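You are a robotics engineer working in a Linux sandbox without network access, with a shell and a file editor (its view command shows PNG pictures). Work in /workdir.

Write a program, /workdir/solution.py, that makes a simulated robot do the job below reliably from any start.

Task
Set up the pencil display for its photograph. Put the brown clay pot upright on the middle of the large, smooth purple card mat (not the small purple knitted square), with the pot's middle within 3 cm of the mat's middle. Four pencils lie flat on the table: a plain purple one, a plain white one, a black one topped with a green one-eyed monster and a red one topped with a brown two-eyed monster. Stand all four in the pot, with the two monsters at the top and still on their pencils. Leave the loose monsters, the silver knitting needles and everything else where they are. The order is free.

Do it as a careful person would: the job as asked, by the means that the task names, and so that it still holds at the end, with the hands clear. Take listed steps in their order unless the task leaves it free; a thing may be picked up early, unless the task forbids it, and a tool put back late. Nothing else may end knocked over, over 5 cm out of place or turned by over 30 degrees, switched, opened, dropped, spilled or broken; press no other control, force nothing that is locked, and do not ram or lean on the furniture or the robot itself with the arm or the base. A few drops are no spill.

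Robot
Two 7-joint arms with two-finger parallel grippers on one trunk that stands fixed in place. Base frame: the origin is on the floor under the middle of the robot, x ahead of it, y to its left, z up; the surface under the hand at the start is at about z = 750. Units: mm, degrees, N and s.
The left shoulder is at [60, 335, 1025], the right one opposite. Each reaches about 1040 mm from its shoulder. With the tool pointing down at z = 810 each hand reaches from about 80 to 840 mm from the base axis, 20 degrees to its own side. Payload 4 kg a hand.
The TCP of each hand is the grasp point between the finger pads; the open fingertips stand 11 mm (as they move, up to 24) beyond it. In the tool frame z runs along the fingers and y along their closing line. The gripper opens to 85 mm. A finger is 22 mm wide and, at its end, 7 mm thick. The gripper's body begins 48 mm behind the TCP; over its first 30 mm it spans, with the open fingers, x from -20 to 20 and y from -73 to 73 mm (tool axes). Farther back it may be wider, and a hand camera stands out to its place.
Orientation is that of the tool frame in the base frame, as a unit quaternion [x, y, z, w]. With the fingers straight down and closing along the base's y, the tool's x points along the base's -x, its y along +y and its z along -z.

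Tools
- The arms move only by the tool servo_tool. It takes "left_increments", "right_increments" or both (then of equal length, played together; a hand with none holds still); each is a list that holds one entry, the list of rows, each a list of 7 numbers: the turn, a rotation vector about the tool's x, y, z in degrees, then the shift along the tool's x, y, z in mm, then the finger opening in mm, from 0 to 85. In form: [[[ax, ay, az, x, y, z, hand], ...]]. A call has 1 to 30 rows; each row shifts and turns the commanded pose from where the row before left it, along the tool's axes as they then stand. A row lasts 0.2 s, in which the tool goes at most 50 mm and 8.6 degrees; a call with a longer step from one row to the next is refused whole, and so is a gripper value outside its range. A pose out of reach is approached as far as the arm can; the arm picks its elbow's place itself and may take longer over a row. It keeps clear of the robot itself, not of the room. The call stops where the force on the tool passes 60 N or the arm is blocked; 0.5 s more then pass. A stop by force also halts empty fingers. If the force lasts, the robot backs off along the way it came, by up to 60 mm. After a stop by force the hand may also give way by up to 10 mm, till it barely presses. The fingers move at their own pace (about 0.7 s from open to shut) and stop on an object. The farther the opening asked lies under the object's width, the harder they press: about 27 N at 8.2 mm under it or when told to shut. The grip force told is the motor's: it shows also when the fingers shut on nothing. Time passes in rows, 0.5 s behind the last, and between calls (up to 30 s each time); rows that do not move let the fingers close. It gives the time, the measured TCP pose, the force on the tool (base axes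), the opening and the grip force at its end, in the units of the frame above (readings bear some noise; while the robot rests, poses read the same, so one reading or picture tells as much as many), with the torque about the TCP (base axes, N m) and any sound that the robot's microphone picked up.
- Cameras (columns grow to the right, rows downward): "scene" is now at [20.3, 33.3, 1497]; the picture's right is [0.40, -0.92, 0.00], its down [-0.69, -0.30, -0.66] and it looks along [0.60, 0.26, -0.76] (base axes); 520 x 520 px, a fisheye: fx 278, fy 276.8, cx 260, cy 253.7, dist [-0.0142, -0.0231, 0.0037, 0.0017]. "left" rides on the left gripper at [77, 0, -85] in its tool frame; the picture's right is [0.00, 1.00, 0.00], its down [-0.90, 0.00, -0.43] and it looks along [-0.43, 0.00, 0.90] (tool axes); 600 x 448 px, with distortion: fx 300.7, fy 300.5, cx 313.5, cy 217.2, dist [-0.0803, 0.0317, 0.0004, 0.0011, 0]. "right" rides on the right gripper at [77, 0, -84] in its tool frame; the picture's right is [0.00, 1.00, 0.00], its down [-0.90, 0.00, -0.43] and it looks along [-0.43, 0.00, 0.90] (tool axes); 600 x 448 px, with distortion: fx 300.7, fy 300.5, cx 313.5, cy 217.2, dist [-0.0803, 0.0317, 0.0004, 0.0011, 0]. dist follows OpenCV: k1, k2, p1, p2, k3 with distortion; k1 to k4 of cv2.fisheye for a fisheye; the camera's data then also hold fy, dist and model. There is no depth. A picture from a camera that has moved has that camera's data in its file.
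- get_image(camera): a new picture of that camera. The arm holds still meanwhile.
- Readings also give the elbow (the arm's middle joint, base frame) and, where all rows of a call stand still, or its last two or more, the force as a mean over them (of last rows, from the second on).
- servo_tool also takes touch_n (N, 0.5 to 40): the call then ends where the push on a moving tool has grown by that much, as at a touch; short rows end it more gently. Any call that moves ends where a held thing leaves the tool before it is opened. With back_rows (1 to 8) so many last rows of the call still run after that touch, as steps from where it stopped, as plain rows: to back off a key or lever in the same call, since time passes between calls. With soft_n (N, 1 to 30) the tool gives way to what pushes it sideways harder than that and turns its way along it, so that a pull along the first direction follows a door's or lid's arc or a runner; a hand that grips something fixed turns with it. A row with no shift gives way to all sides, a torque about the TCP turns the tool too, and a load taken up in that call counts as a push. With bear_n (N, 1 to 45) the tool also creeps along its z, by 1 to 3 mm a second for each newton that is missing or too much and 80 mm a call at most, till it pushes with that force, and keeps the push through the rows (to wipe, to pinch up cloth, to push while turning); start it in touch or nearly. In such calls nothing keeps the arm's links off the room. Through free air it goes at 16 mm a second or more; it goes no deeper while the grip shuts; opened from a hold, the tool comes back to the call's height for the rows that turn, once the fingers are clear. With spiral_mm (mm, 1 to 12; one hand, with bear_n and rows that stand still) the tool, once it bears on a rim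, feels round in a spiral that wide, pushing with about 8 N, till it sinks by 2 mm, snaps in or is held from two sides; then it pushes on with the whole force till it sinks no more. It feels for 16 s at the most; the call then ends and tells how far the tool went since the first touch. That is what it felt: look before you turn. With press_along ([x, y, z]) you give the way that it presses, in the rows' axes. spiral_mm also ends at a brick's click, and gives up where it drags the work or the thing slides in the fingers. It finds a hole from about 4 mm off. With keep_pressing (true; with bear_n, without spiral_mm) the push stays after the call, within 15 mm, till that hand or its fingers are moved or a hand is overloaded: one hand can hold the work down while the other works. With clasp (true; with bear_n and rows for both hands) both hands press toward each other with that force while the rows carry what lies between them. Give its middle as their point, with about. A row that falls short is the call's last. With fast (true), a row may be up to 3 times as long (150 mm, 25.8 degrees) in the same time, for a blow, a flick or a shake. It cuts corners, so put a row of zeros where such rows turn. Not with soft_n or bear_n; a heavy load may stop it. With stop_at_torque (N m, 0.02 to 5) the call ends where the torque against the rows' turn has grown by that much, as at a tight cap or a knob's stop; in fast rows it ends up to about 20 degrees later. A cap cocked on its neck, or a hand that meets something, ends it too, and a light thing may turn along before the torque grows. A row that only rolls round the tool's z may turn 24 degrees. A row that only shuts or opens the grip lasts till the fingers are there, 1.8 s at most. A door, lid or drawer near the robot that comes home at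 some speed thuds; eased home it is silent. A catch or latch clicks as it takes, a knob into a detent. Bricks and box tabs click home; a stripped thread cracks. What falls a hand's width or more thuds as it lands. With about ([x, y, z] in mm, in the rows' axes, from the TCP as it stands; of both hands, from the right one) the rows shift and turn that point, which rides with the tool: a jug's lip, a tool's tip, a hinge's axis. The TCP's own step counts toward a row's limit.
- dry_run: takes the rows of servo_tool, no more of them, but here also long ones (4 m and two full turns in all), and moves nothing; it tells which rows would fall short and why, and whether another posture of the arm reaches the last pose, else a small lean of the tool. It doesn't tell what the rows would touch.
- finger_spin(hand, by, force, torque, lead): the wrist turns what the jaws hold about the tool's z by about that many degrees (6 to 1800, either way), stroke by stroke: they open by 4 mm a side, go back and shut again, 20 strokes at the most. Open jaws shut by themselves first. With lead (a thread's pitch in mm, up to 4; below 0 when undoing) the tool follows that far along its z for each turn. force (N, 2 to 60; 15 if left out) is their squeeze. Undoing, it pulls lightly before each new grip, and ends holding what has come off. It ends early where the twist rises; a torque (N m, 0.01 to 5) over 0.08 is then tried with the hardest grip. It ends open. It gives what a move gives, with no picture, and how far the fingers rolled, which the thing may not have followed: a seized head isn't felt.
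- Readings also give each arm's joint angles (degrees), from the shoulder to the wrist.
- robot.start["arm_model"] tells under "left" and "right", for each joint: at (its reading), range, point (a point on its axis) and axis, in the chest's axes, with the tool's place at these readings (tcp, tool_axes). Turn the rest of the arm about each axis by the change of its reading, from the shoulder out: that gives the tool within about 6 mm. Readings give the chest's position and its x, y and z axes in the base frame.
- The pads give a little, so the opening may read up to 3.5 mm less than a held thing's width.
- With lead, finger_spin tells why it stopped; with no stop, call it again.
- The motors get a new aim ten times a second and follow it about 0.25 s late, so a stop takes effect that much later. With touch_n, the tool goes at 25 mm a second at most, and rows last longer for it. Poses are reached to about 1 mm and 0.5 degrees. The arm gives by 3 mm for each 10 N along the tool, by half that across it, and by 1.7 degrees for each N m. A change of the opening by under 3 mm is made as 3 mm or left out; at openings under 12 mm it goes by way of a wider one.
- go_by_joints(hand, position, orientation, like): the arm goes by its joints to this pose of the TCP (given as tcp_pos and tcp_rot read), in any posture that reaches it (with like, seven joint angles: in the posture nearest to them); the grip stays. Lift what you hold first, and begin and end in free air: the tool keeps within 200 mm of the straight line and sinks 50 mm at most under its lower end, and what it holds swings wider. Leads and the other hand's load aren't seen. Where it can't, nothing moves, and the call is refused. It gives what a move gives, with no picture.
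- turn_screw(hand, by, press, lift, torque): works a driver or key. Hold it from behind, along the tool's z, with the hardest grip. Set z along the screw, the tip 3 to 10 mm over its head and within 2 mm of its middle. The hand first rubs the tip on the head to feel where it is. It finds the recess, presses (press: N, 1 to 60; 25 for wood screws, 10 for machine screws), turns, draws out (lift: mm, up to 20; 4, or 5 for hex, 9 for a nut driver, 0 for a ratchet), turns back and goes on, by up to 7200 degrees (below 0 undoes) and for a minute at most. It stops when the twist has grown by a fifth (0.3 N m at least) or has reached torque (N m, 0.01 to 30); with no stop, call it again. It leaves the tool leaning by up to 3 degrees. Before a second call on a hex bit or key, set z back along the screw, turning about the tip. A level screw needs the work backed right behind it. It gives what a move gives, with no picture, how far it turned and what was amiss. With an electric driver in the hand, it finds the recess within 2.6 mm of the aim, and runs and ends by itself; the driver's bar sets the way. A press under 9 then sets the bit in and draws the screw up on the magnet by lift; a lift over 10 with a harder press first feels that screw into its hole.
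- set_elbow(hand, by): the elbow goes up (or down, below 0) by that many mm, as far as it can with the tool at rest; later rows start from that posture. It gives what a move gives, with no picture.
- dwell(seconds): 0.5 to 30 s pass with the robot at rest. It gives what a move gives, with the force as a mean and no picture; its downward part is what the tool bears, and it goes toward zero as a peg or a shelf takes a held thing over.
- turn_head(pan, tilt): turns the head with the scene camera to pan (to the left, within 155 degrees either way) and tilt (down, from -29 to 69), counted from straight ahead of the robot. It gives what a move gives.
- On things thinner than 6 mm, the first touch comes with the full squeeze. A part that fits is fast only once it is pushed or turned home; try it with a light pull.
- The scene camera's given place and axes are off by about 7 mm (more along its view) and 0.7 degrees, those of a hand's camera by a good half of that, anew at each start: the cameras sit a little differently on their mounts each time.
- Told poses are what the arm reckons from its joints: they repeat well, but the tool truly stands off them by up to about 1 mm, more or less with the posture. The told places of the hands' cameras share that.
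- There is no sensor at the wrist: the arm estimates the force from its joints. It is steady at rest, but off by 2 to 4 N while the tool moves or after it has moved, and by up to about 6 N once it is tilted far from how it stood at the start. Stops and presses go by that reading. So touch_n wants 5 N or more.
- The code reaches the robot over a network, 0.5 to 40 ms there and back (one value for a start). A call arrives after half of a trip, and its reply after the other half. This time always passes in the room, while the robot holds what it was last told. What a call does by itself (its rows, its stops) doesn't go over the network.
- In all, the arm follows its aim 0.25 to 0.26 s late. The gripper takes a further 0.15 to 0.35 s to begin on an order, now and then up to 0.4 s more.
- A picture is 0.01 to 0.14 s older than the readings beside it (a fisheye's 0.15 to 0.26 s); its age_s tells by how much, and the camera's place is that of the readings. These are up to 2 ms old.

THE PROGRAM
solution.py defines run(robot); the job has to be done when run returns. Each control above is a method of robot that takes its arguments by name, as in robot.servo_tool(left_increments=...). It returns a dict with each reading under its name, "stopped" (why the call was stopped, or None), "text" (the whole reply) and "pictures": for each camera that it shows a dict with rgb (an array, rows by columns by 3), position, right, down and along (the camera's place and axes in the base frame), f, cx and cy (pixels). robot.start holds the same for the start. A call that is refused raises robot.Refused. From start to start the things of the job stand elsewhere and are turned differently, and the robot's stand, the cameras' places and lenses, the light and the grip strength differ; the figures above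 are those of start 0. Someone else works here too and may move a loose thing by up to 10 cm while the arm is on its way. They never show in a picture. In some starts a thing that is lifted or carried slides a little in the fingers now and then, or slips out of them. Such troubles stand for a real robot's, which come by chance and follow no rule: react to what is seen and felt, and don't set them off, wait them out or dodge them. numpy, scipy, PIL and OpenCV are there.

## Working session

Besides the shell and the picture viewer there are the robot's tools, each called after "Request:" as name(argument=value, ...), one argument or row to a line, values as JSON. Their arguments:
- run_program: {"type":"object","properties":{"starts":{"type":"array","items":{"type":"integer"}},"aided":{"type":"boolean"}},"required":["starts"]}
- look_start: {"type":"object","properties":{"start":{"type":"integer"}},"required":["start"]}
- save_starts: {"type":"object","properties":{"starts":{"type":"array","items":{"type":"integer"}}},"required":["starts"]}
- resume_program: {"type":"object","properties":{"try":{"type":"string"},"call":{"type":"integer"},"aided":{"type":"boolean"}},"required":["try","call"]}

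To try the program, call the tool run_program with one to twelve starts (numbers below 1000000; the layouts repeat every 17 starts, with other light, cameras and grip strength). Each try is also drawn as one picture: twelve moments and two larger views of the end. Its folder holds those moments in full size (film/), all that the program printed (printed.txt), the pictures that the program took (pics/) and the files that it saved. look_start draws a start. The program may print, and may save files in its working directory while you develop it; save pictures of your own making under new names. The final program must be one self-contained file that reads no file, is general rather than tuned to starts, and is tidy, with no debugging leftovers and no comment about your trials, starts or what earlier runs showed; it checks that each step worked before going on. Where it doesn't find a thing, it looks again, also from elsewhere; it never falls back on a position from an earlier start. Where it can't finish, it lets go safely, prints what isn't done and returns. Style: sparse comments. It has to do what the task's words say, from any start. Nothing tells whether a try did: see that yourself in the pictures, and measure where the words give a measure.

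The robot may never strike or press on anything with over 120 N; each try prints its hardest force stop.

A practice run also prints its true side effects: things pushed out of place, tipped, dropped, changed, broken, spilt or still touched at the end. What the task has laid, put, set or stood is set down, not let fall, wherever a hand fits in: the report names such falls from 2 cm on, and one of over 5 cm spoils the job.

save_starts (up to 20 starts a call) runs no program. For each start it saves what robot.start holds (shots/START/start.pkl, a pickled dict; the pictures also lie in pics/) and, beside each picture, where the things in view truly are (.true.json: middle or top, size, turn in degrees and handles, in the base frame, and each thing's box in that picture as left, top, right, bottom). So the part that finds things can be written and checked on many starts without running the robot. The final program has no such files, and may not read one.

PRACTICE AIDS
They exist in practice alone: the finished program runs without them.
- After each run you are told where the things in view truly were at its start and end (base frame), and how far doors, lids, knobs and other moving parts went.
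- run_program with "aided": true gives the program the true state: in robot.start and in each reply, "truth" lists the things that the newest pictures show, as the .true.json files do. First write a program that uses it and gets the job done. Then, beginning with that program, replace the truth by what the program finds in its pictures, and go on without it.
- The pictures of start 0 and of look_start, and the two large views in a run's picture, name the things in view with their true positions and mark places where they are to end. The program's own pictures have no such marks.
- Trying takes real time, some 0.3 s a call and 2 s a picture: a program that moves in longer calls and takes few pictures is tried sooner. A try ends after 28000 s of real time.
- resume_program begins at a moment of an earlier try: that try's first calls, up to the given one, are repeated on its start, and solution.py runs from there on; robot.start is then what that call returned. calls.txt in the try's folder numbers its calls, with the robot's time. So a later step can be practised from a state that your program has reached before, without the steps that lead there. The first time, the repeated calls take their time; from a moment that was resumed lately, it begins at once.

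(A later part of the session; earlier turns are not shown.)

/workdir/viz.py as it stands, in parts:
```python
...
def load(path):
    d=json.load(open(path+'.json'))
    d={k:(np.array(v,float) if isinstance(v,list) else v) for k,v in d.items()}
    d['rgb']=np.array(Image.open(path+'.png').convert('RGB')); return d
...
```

View /tmp/a.png

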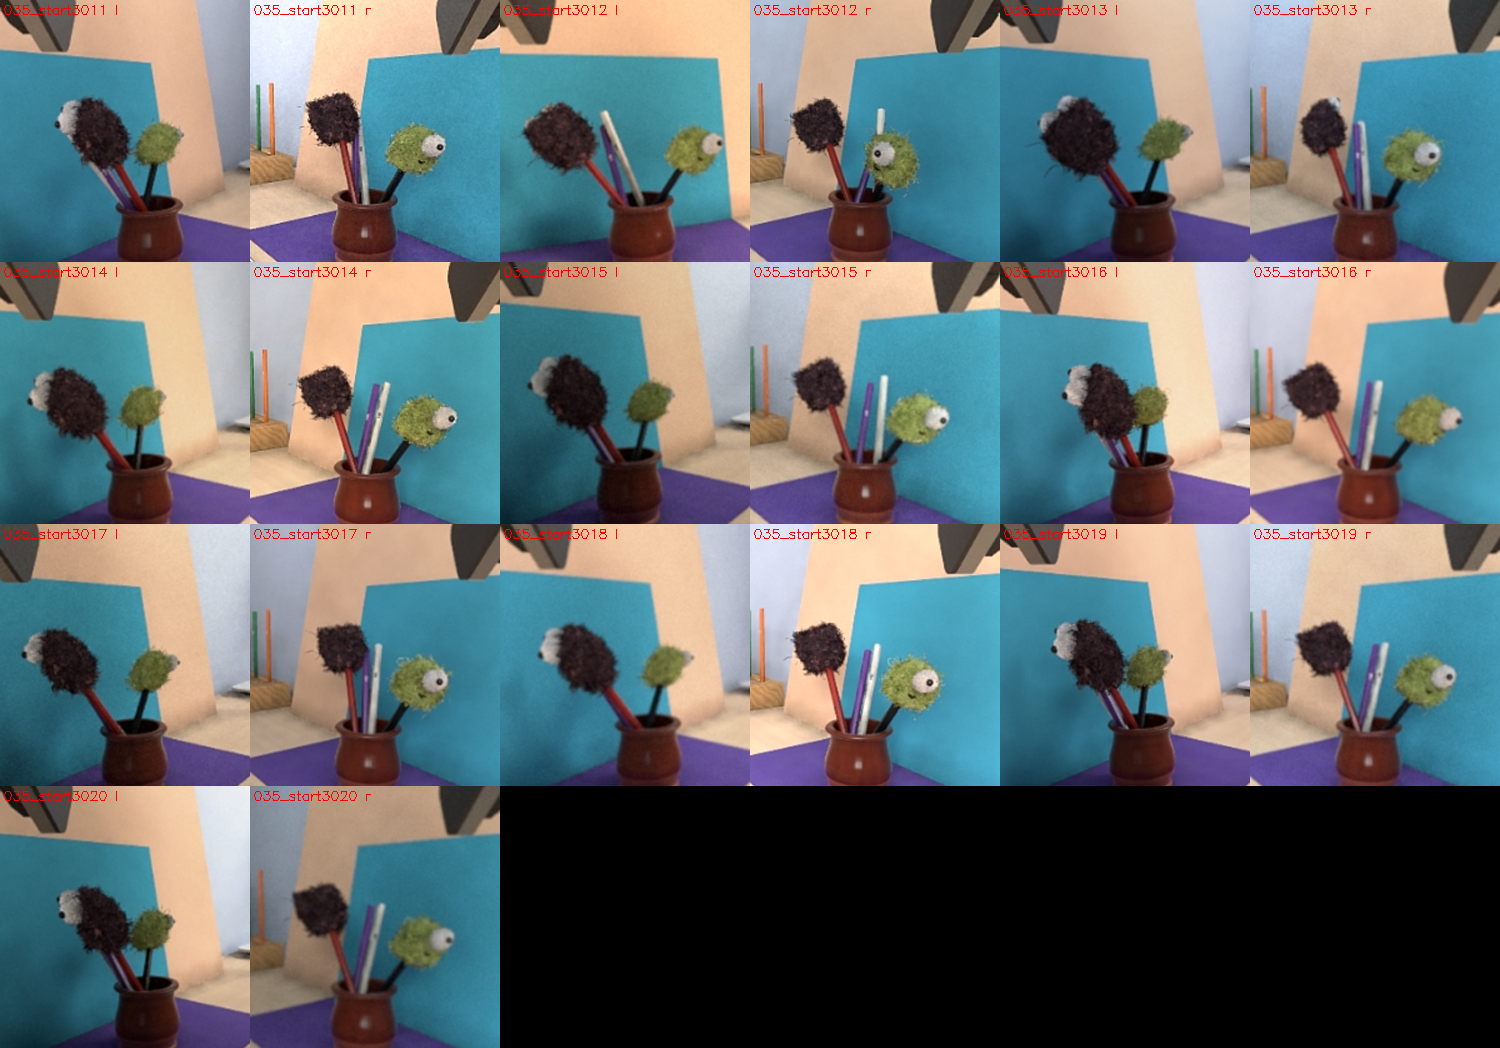

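```bash
cd /workdir && grep -n "not in the fingers" -B60 -A25 solution.py | sed -n 1,220p; cat endv.py
```

```text
956-        self.take_post(hand, side)
957-        return self.look(hand)
958-
959-    def locate_mat(self):
960-        self.rig.park("left")
961-        self.table_views = [self.overview(spot, "right") for spot in OVERVIEWS[:3]]
962-        self.mat, _ = self.survey("mat", find_mat, "right")
963-        self.rig.wall, self.rig.middle = self.mat[0] + MAT_SIZE[0] / 2 + 15, self.mat[1]
964-
965-    def locate_pot(self):
966-        self.pot, self.pot_view = self.survey("pot", lambda view: find_pot(view, view.eye + [100, 0, 0], 420), "right")
967-
968-    def lose_pot(self):
969-        self.pot, self.inspected, self.just_placed = None, False, False
970-        self.overviews.clear()
971-
972-    def pot_is_placed(self):
973-        return self.pot is not None and np.linalg.norm(self.pot - self.mat) < (23 if self.released else 12)
974-
975-    def see_pot(self, hand, span):
976-        """Where this hand's camera shows the pot; if pencils hide it, where it was."""
977-        self.pot_view = self.look(hand)
978-        pot = find_pot(self.pot_view, self.pot, span)
979-        return self.pot if pot is None and self.standing else pot
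980-
981-    def reach_pot(self):
982-        """Brings the open fingers round the pot, looking at every stage."""
983-        rig = self.rig
984-        for _ in range(6):
985-            grasp = plan_pot_grasp(rig, self.pot_view, self.pot, self.mat, self.standing)
986-            if not grasp:
987-                break
988-            rig.grip(grasp.hand, OPEN)
989-            goal = grasp.position + self.mat - self.pot, grasp.frame
990-            rig.travel(grasp.hand, grasp.backed(150), grasp.backed(0), goal)
991-            for by in (150, 75, 35, 0):
992-                stopped = by < 150 and rig.glide(grasp.hand, *grasp.backed(by), pace=12, touch_n=10)
993-                pot = self.see_pot(grasp.hand, 140)
994-                if stopped or pot is None or np.linalg.norm(pot - self.pot) > (12 if by == 150 else 5):
995-                    break
996-                grasp.position, self.pot = grasp.position + pot - self.pot, pot
997-            else:
998-                return grasp
999-            rig.glide(grasp.hand, *grasp.backed(150))
1000-            self.pot = self.see_pot(grasp.hand, 200)
1001-            if self.pot is None:
1002-                break
1003-        self.lose_pot()
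1004-        raise Trouble("the pot is not where it can be grasped")
1005-
1006-    def place_pot(self):
1007-        rig = self.rig
1008-        grasp = self.reach_pot()
1009-        hand, hang = grasp.hand, self.pot - grasp.position
1010-        self.inspected, rig.tall = False, None
1011-        try:
1012-            rig.grip(hand, 0)
1013-            target = self.pot + 25 * UP
1014-            for _ in range(30):
1015-                if abs(rig.width(hand) - POT_WIDTH) > 8:
1016:                    raise Trouble("the pot is not in the fingers")
1017-                if rig.glide(hand, target - hang, grasp.frame, pace=12):
1018-                    raise Trouble("carrying the pot was stopped")
1019-                here = rig.pose(hand)[0] + hang
1020-                foot = fit_pot(self.look(hand), here, 30)
1021-                if foot is not None and np.linalg.norm(foot - here) > 8:
1022-                    hang, here = hang + foot - here, foot
1023-                left = np.linalg.norm((self.mat - here)[:2])
1024-                if left < 3:
1025-                    break
1026-                target = at_height(here + (self.mat - here) * min(1, 70 / left) * (here[2] > TABLE + 16), TABLE + 25)
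1027-        finally:
1028-            if abs(rig.width(hand) - POT_WIDTH) < 8:
1029-                rig.lower(hand, TABLE - 10 - hang[2])
1030-            rig.grip(hand, OPEN)
1031-            grasp.position = rig.pose(hand)[0]
1032-            rig.glide(hand, *grasp.backed(60), pace=12)
1033-            rig.glide(hand, *grasp.backed(150))
1034-            self.pot = at_height(grasp.position + hang, TABLE)
1035-            self.pot, self.just_placed = self.see_pot(hand, 160), not self.standing
1036-            if self.pot is None:
1037-                self.lose_pot()
1038-
1039-    def sight_pot(self):
1040-        """Looks at the pot from both sides; gives the views and (hand, view, foot) where it shows."""
1041-        views = [self.look(hand) for hand in HANDS]
--
1107-            planned, view = grasp, self.look(hand)
1108-            line = find(view, grasp.position, 220)
1109-            if line is None:
1110-                self.decoys.append(grasp.position)
1111-                break
1112-        self.overviews.clear()
1113-        raise Trouble(f"the {pencil.colour} pencil is no longer where it was")
1114-
1115-    def descend(self, grasp, pencil, line):
1116-        """The pencil's line once the fingertips touch the table, or None if it is not between them."""
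1117-        rig, hand = self.rig, grasp.hand
1118-        for by in (55, 16, 0):
1119-            if by:
1120-                stopped = rig.glide(hand, *grasp.backed(by), pace=15, touch_n=8)
1121-            else:
1122-                rig.glide(hand, grasp.position + 7 * UP, grasp.frame, pace=5, touch_n=8)
1123-                rig.lower(hand, grasp.position[2] - 7)
1124-                # The force is only estimated, so a touch above the table is felt for again.
1125-                if 1 < rig.pose(hand)[0][2] - grasp.position[2] < 7:
1126-                    rig.lower(hand, grasp.position[2] - 7)
1127-                stopped = rig.pose(hand)[0][2] > grasp.position[2] + (7 if pencil.monster else 3.5)
1128-                rig.shift(hand, 0.7 * UP)
1129-            view, spot = self.look(hand), line[0] + pencil.grip * line[1]
1130-            fit = fit_lying(view, pencil, spot, azimuth(line[1]), pencil.grip, 0, least=0.28)
1131-            # From close by, a monster can hide most of its pencil.
1132-            if not fit and pencil.monster and by < 20 and monster_share(view, pencil, line[0][None], line[1])[0] > 0.9:
1133-                fit = (0, *line)
1134-            if stopped or not fit:
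1135-                return None
1136-            aside = (fit[1] + pencil.grip * fit[2] - spot) @ grasp.frame[:, 1]
1137-            if abs(aside) > 5 or abs(wrap(azimuth(fit[2]) - azimuth(line[1]))) > 5:
1138-                return None
1139-            grasp.position, line = grasp.position + aside * grasp.frame[:, 1] * (by > 0), fit[1:]
1140-        return line
1141-
1142-    def hold(self, hand, pencil, held):
1143-        ends = np.array([0, pencil.shaft + 2 * MONSTER * bool(pencil.monster)])
1144-        self.rig.load[hand] = held[0] + ends[:, None] * held[1]
1145-
1146-    def let_go(self, hand, opening):
1147-        self.rig.grip(hand, opening)
1148-        self.rig.load[hand] = np.zeros((0, 3))
1149-
1150-    def holds_pencil(self, hand):
1151-        return self.rig.opening[hand] == 0 and 3.5 < self.rig.width(hand) < 10
1152-
1153-    def move_pencil(self, pencil):
1154-        """Picks the pencil up and stands it in the pot."""
1155-        rig = self.rig
1156-        grasp, (tip, axis) = self.reach_pencil(pencil)
1157-        hand = grasp.hand
1158-        rig.grip(hand, 0)
1159-        position, frame = rig.pose(hand)
1160-        self.carried = hand, pencil
1161-        self.held = (tip - position) @ frame * [1, 0, 1], unit(axis @ frame * [1, 0, 1])
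1162-        if not self.holds_pencil(hand):
1163-            self.let_go(hand, grasp.opening)
1164-        self.hold(hand, pencil, self.held)
1165-        rig.glide(hand, *grasp.backed(110 if pencil.monster else 145), pace=15)
1166-        if not self.holds_pencil(hand):
1167:            raise Trouble(f"the {pencil.colour} pencil is not in the fingers")
1168-        self.stand(hand, pencil)
1169-
1170-    def see_held(self, hand, pencil):
1171-        """Measures the held pencil with the other hand's camera; tells whether it or the pot has shifted."""
1172-        if not self.holds_pencil(hand):
1173-            raise Trouble(f"the {pencil.colour} pencil left the fingers")
1174-        for side in (48, 28, 62):
1175-            try:
1176-                view = self.watch(OTHER[hand], side)
1177-            except Trouble:
1178-                continue
1179-            pot = find_pot(view, self.pot, 140)
1180-            view.hide(self.pot, np.eye(3), POT_BOXES)
1181-            held = find_held(view, pencil, *self.rig.pose(hand), self.held)
1182-            if held:
1183-                break
1184-        else:
1185-            raise Trouble(f"the {pencil.colour} pencil is not seen in the fingers")
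1186-        before, self.held = self.held, held
1187-        self.hold(hand, pencil, held)
1188-        drift = np.zeros(3) if pot is None else pot - self.pot
1189-        if np.linalg.norm(drift) > 12:
1190-            self.pot, self.inspected = pot, False
1191-            self.standing = {other: (tip + drift, axis) for other, (tip, axis) in self.standing.items()}
1192-            return True
# endv.py NNN : crops of the last left and right pictures of each try -> /tmp/a.png
import sys,glob,cv2,numpy as np
from PIL import Image
tiles=[]
for d in sorted([d for a in sys.argv[1:] for d in glob.glob(f'runs/{a}*')],key=lambda d:int(d.split('start')[1])):
    for h in('left','right'):
        f=sorted(glob.glob(f'{d}/pics/*_{h}.*g'))[-1]
        im=np.array(Image.open(f).convert('RGB'))[::-1,::-1]
        im=cv2.resize(im[135:345,(130 if h=="left" else 235):][:,:200],None,fx=1.25,fy=1.25,interpolation=cv2.INTER_CUBIC); cv2.putText(im,d[5:]+' '+h[0],(3,14),0,0.45,(255,0,0),1); tiles.append(im)
while len(tiles)%6: tiles.append(tiles[0]*0)
Image.fromarray(np.vstack([np.hstack(tiles[i:i+6]) for i in range(0,len(tiles),6)])).save('/tmp/a.png')
```

```bash
cd /workdir && sed -n 1192,1307p solution.py; grep -n "def grip" -A22 solution.py; grep -n "def glide" -A32 solution.py; ls runs/035_start3011/film
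```

```text
            return True
        return held[1] @ before[1] < np.cos(np.radians(6)) or np.linalg.norm(held[0] - before[0]) > 16

    def stand(self, hand, pencil):
        rig, jams = self.rig, 0
        for _ in range(6):
            retry = jams + (self.tries[pencil] > 2)
            plan = plan_insertion(rig, hand, pencil, self.held, self.pot, self.standing, retry)
            if not plan:
                raise Trouble(f"the {pencil.colour} pencil sits badly in the fingers")
            rig.travel(hand, *[plan.pose(self.held, stage) for stage in (0, 2, 4)])
            if self.see_held(hand, pencil):
                continue
            self.inspected = False
            try:
                for stage, pace, check in ((1, 20, True), (2, 10, False), (3, 8, True), (4, 5, False)):
                    goal = plan.pose(self.held, stage)
                    touched = rig.glide(hand, *goal, pace, touch_n=6) and self.holds_pencil(hand) \
                        and rig.glide(hand, *goal, 3, touch_n=5)
                    short = np.linalg.norm(rig.pose(hand)[0] - goal[0])
                    jams += short > 15
                    if short > 15 or check and self.see_held(hand, pencil):
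                        break
                else:
                    if touched:
                        rig.shift(hand, 2 * UP)
                    self.let_go(hand, RELEASE)
                    rig.shift(hand, plan.aside, pace=5)
                    return
            finally:
                self.withdraw(hand, pencil, plan)
        raise Trouble(f"the {pencil.colour} pencil does not go into the pot")

    def withdraw(self, hand, pencil, plan):
        """Leaves the pot, drawing the pencil out first if it is still held."""
        rig = self.rig
        position, frame = rig.pose(hand)
        if self.holds_pencil(hand):
            tip, axis = position + frame @ self.held[0], frame @ self.held[1]
            if axis[2] > 0.7 and tip[2] < TABLE + POT_HEIGHT:
                rig.shift(hand, axis * (TABLE + POT_HEIGHT + 6 - tip[2]) / axis[2], pace=8)
            rise = shortfall((rig.pose(hand)[0] + frame @ self.held[0])[2], TABLE + POT_HEIGHT + 40)
            rig.shift(hand, rise * UP, pace=12)
        if self.holds_pencil(hand):
            rig.shift(hand, plan.way[0] - plan.way[1], pace=15)
        else:
            self.released[pencil] = frame @ self.held[1]
            self.let_go(hand, RELEASE)
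            rig.shift(hand, 40 * plan.back, pace=8)
            rig.shift(hand, 90 * plan.back + 20 * UP)

    def lay_down(self, hand, pencil):
        rig = self.rig
        place = plan_lay_down(rig, self.table_views, hand, pencil, self.held)
        if not place:
            raise Trouble("there is no place to lay the pencil")
        rig.travel(hand, (place.position + 130 * UP, place.frame), place.backed(0))
        rig.glide(hand, place.position + 50 * UP, pace=10, touch_n=6)
        rig.lower(hand, TABLE + 10)
        rig.shift(hand, 1.5 * UP)
        self.let_go(hand, place.opening)
        rig.glide(hand, *place.backed(125), pace=15)

    def empty_hand(self, hand, pencil):
        if self.holds_pencil(hand):
            self.lay_down(hand, pencil)
        self.let_go(hand, OPEN)
        self.carried = None
        if pencil not in self.released:
            self.overviews.clear()

    def step(self):
        """Does the next thing that is needed; false once there is none."""
        if self.carried:
            self.empty_hand(*self.carried)
        elif self.mat is None:
            self.locate_mat()
        elif self.pot is None:
            self.locate_pot()
        elif not self.inspected and (self.released or self.pot_is_placed()):
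            self.inspect()
        elif not self.pot_is_placed():
            self.place_pot()
        else:
            waiting = [pencil for pencil in PENCILS if pencil not in self.standing and self.tries[pencil] < 8]
            if not waiting:
                return False
            pencil = min(waiting, key=lambda other: self.tries[other] >= 5)
            self.tries[pencil] += 1
            self.move_pencil(pencil)
        return True

    def finish(self):
        with suppress(Trouble, self.rig.robot.Refused):
            if self.carried:
                self.empty_hand(*self.carried)
            for hand in HANDS:
                self.rig.park(hand)
        undone = [f"the {pencil.colour} pencil is not in the pot" for pencil in PENCILS if pencil not in self.standing]
        if self.mat is None or not self.pot_is_placed():
            undone.insert(0, "the pot is not on the middle of the mat")
        print("Not done: " + "; ".join(undone) if undone else "The display is set up.")


def run(robot):
    job, troubles = Job(robot), 0
    try:
        for _ in range(90):
            try:
                if troubles > 14 or not job.step():
                    break
            except (Trouble, robot.Refused) as trouble:
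                troubles += 1
                print(f"Looking again: {trouble}")
    finally:
        job.finish()
227:    def grip(self, hand, opening):
228-        if opening != self.opening[hand]:
229-            self.opening[hand] = float(opening)
230-            self.rows(hand, [[0, 0, 0, 0, 0, 0, opening]] * 3)
231-        return self.width(hand)
232-
233-    def outline(self, hand, q):
234-        """Points on the hand and its load, and along the arm, for each posture."""
235-        tcp, rot, joints, _ = self.arms[hand].forward(q)
236-        local = np.vstack([hand_corners(self.width(hand)), self.load[hand]])
237-        share = np.linspace(0, 1, 6)[:, None, None, None]
238-        links = share * joints[:, [1, 3, 5]] + (1 - share) * np.stack(
239-            [joints[:, 3], joints[:, 5], tcp - 90 * rot[:, :, 2]], 1)
240-        links = links.transpose(1, 0, 2, 3).reshape(len(tcp), -1, 3)
241-        return tcp[:, None] + local @ rot.transpose(0, 2, 1), links
242-
243-    def clearance(self, hand, q):
244-        """Least room, for each posture, to the things on the table, the backdrop and the other arm."""
245-        corners, links = self.outline(hand, q)
246-        points = np.concatenate([corners, links - 50 * UP], 1)
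247-        x, y, z = np.moveaxis(points, -1, 0)
248-        room = np.minimum(z - TABLE - np.interp(np.abs(y - self.middle), [330, 400], [60, 220]), self.wall - 10 - x)
249-        room = np.minimum(room, np.hypot(x, y) - 90)
208:    def glide(self, hand, position, frame=None, pace=25.0, **options):
209-        """A straight move; gives the reason if it was stopped."""
210-        here, rot = self.pose(hand)
211-        twist = Rotation.from_matrix(rot.T @ (rot if frame is None else frame)).as_rotvec(degrees=True)
212-        count = int(max(1, np.ceil(np.linalg.norm(position - here) / pace),
213-                        np.ceil(np.linalg.norm(twist) / min(6.0, pace / 3))))
214-        rows = []
215-        for _ in range(count):
216-            rows.append([*twist / count, *(position - here) @ rot / count, self.opening[hand]])
217-            rot = rot @ Rotation.from_rotvec(twist / count, degrees=True).as_matrix()
218-        return self.rows(hand, rows, **options)
219-
220-    def shift(self, hand, by, **options):
221-        return self.glide(hand, self.pose(hand)[0] + by, **options)
222-
223-    def lower(self, hand, height):
224-        """Goes straight down till something is touched, at most to this height."""
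225-        return self.glide(hand, at_height(self.pose(hand)[0], height), pace=3, touch_n=5)
226-
227-    def grip(self, hand, opening):
228-        if opening != self.opening[hand]:
229-            self.opening[hand] = float(opening)
230-            self.rows(hand, [[0, 0, 0, 0, 0, 0, opening]] * 3)
231-        return self.width(hand)
232-
233-    def outline(self, hand, q):
234-        """Points on the hand and its load, and along the arm, for each posture."""
235-        tcp, rot, joints, _ = self.arms[hand].forward(q)
236-        local = np.vstack([hand_corners(self.width(hand)), self.load[hand]])
237-        share = np.linspace(0, 1, 6)[:, None, None, None]
238-        links = share * joints[:, [1, 3, 5]] + (1 - share) * np.stack(
239-            [joints[:, 3], joints[:, 5], tcp - 90 * rot[:, :, 2]], 1)
240-        links = links.transpose(1, 0, 2, 3).reshape(len(tcp), -1, 3)
00_0s.png
01_26s.png
02_50s.png
03_67s.png
04_93s.png
05_113s.png
06_143s.png
07_172s.png
08_223s.png
09_266s.png
10_332s.png
11_388s.png
```

```bash
cd /workdir && python - <<'E'
from PIL import Image, ImageDraw
import json
ns=[121,123,127,133,137,139,141,145,151,155,157,159]
W=Image.new('RGB',(4*450,3*336))
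for i,n in enumerate(ns):
    im=Image.open(f'runs/035_start3011/pics/{n:03d}_left.png').convert('RGB').resize((450,336))
    j=json.load(open(f'runs/035_start3011/pics/{n:03d}_left.json'))
    print(n,{k:j[k] for k in j if k in('position','time','age_s')})
    ImageDraw.Draw(im).text((4,4),str(n),fill=(255,0,0))
    W.paste(im,((i%4)*450,(i//4)*336))
W.save('/tmp/b.png')
E
```

```text
121 {'position': [452.9, 290.7, 913.5], 'age_s': 0.041}
123 {'position': [455.0, 290.4, 874.9], 'age_s': 0.025}
127 {'position': [452.6, 291.0, 859.2], 'age_s': 0.033}
133 {'position': [400.3, 40.3, 1139.5], 'age_s': 0.045}
137 {'position': [463.5, 276.3, 983.7], 'age_s': 0.03}
139 {'position': [463.3, 279.1, 913.6], 'age_s': 0.023}
141 {'position': [461.0, 277.7, 874.5], 'age_s': 0.05}
145 {'position': [461.3, 277.2, 859.3], 'age_s': 0.026}
151 {'position': [400.1, 40.4, 1140.3], 'age_s': 0.047}
155 {'position': [488.0, 288.8, 983.5], 'age_s': 0.03}
157 {'position': [484.8, 288.7, 913.9], 'age_s': 0.034}
159 {'position': [486.1, 289.2, 875.0], 'age_s': 0.027}
```

View /tmp/b.png

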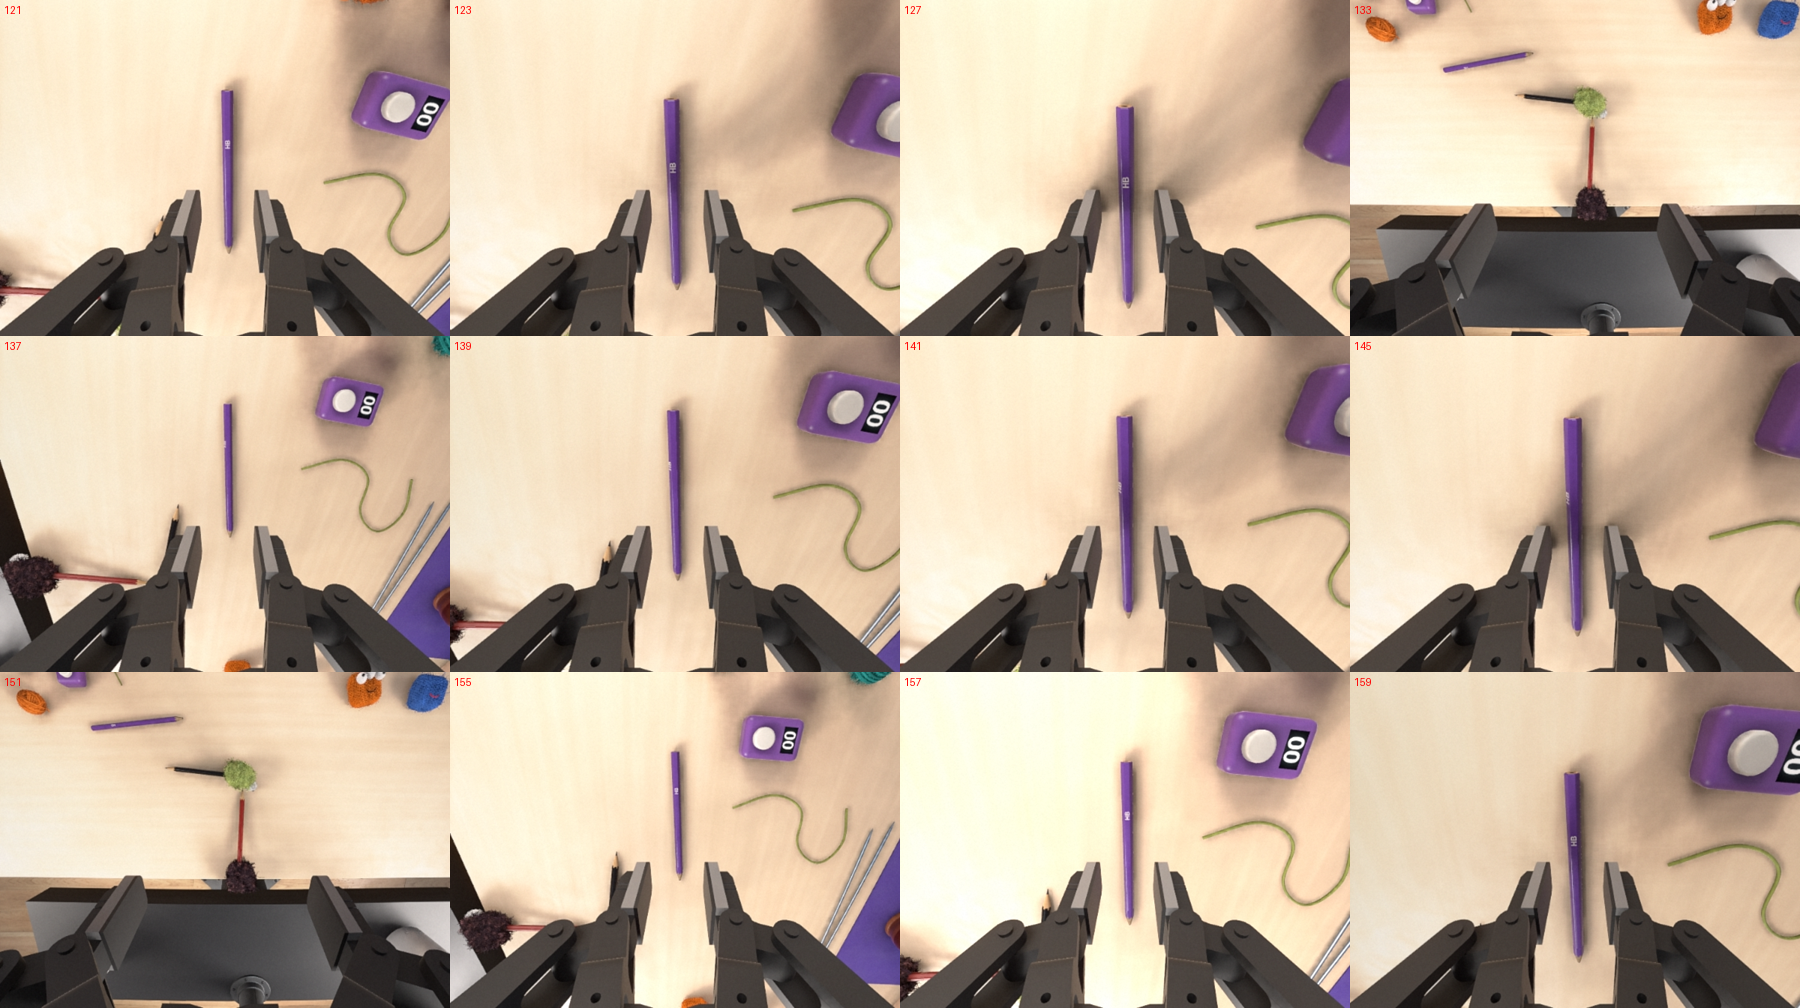

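```bash
cd /workdir && python lint.py; cmp solution.py runs/035_start3011/solution.py && echo same-as-tried; grep -n "^import\|^from" solution.py; grep -n "open(\|pickle\|truth\|imwrite\|\.save(\|np\.load" solution.py; grep -n "# " solution.py; for d in runs/035_*; do echo "$d: $(tr '\n' '|' < $d/printed.txt)"; done
```

```text
unused def run
log 0 DBG 0 long 0
same-as-tried
2:import itertools
3:from contextlib import suppress
4:from dataclasses import dataclass
5:from functools import lru_cache
7:import cv2
8:import numpy as np
9:from scipy import ndimage
10:from scipy.spatial.distance import cdist
11:from scipy.spatial.transform import Rotation
1124:                # The force is only estimated, so a touch above the table is felt for again.
1131:            # From close by, a monster can hide most of its pencil.
runs/035_start3011: Looking again: the purple pencil is not in the fingers|Looking again: the purple pencil is not in the fingers|The display is set up.|
runs/035_start3012: The display is set up.|
runs/035_start3013: The display is set up.|
runs/035_start3014: The display is set up.|
runs/035_start3015: The display is set up.|
runs/035_start3016: The display is set up.|
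runs/035_start3017: The display is set up.|
runs/035_start3018: The display is set up.|
runs/035_start3019: The display is set up.|
runs/035_start3020: The display is set up.|
```

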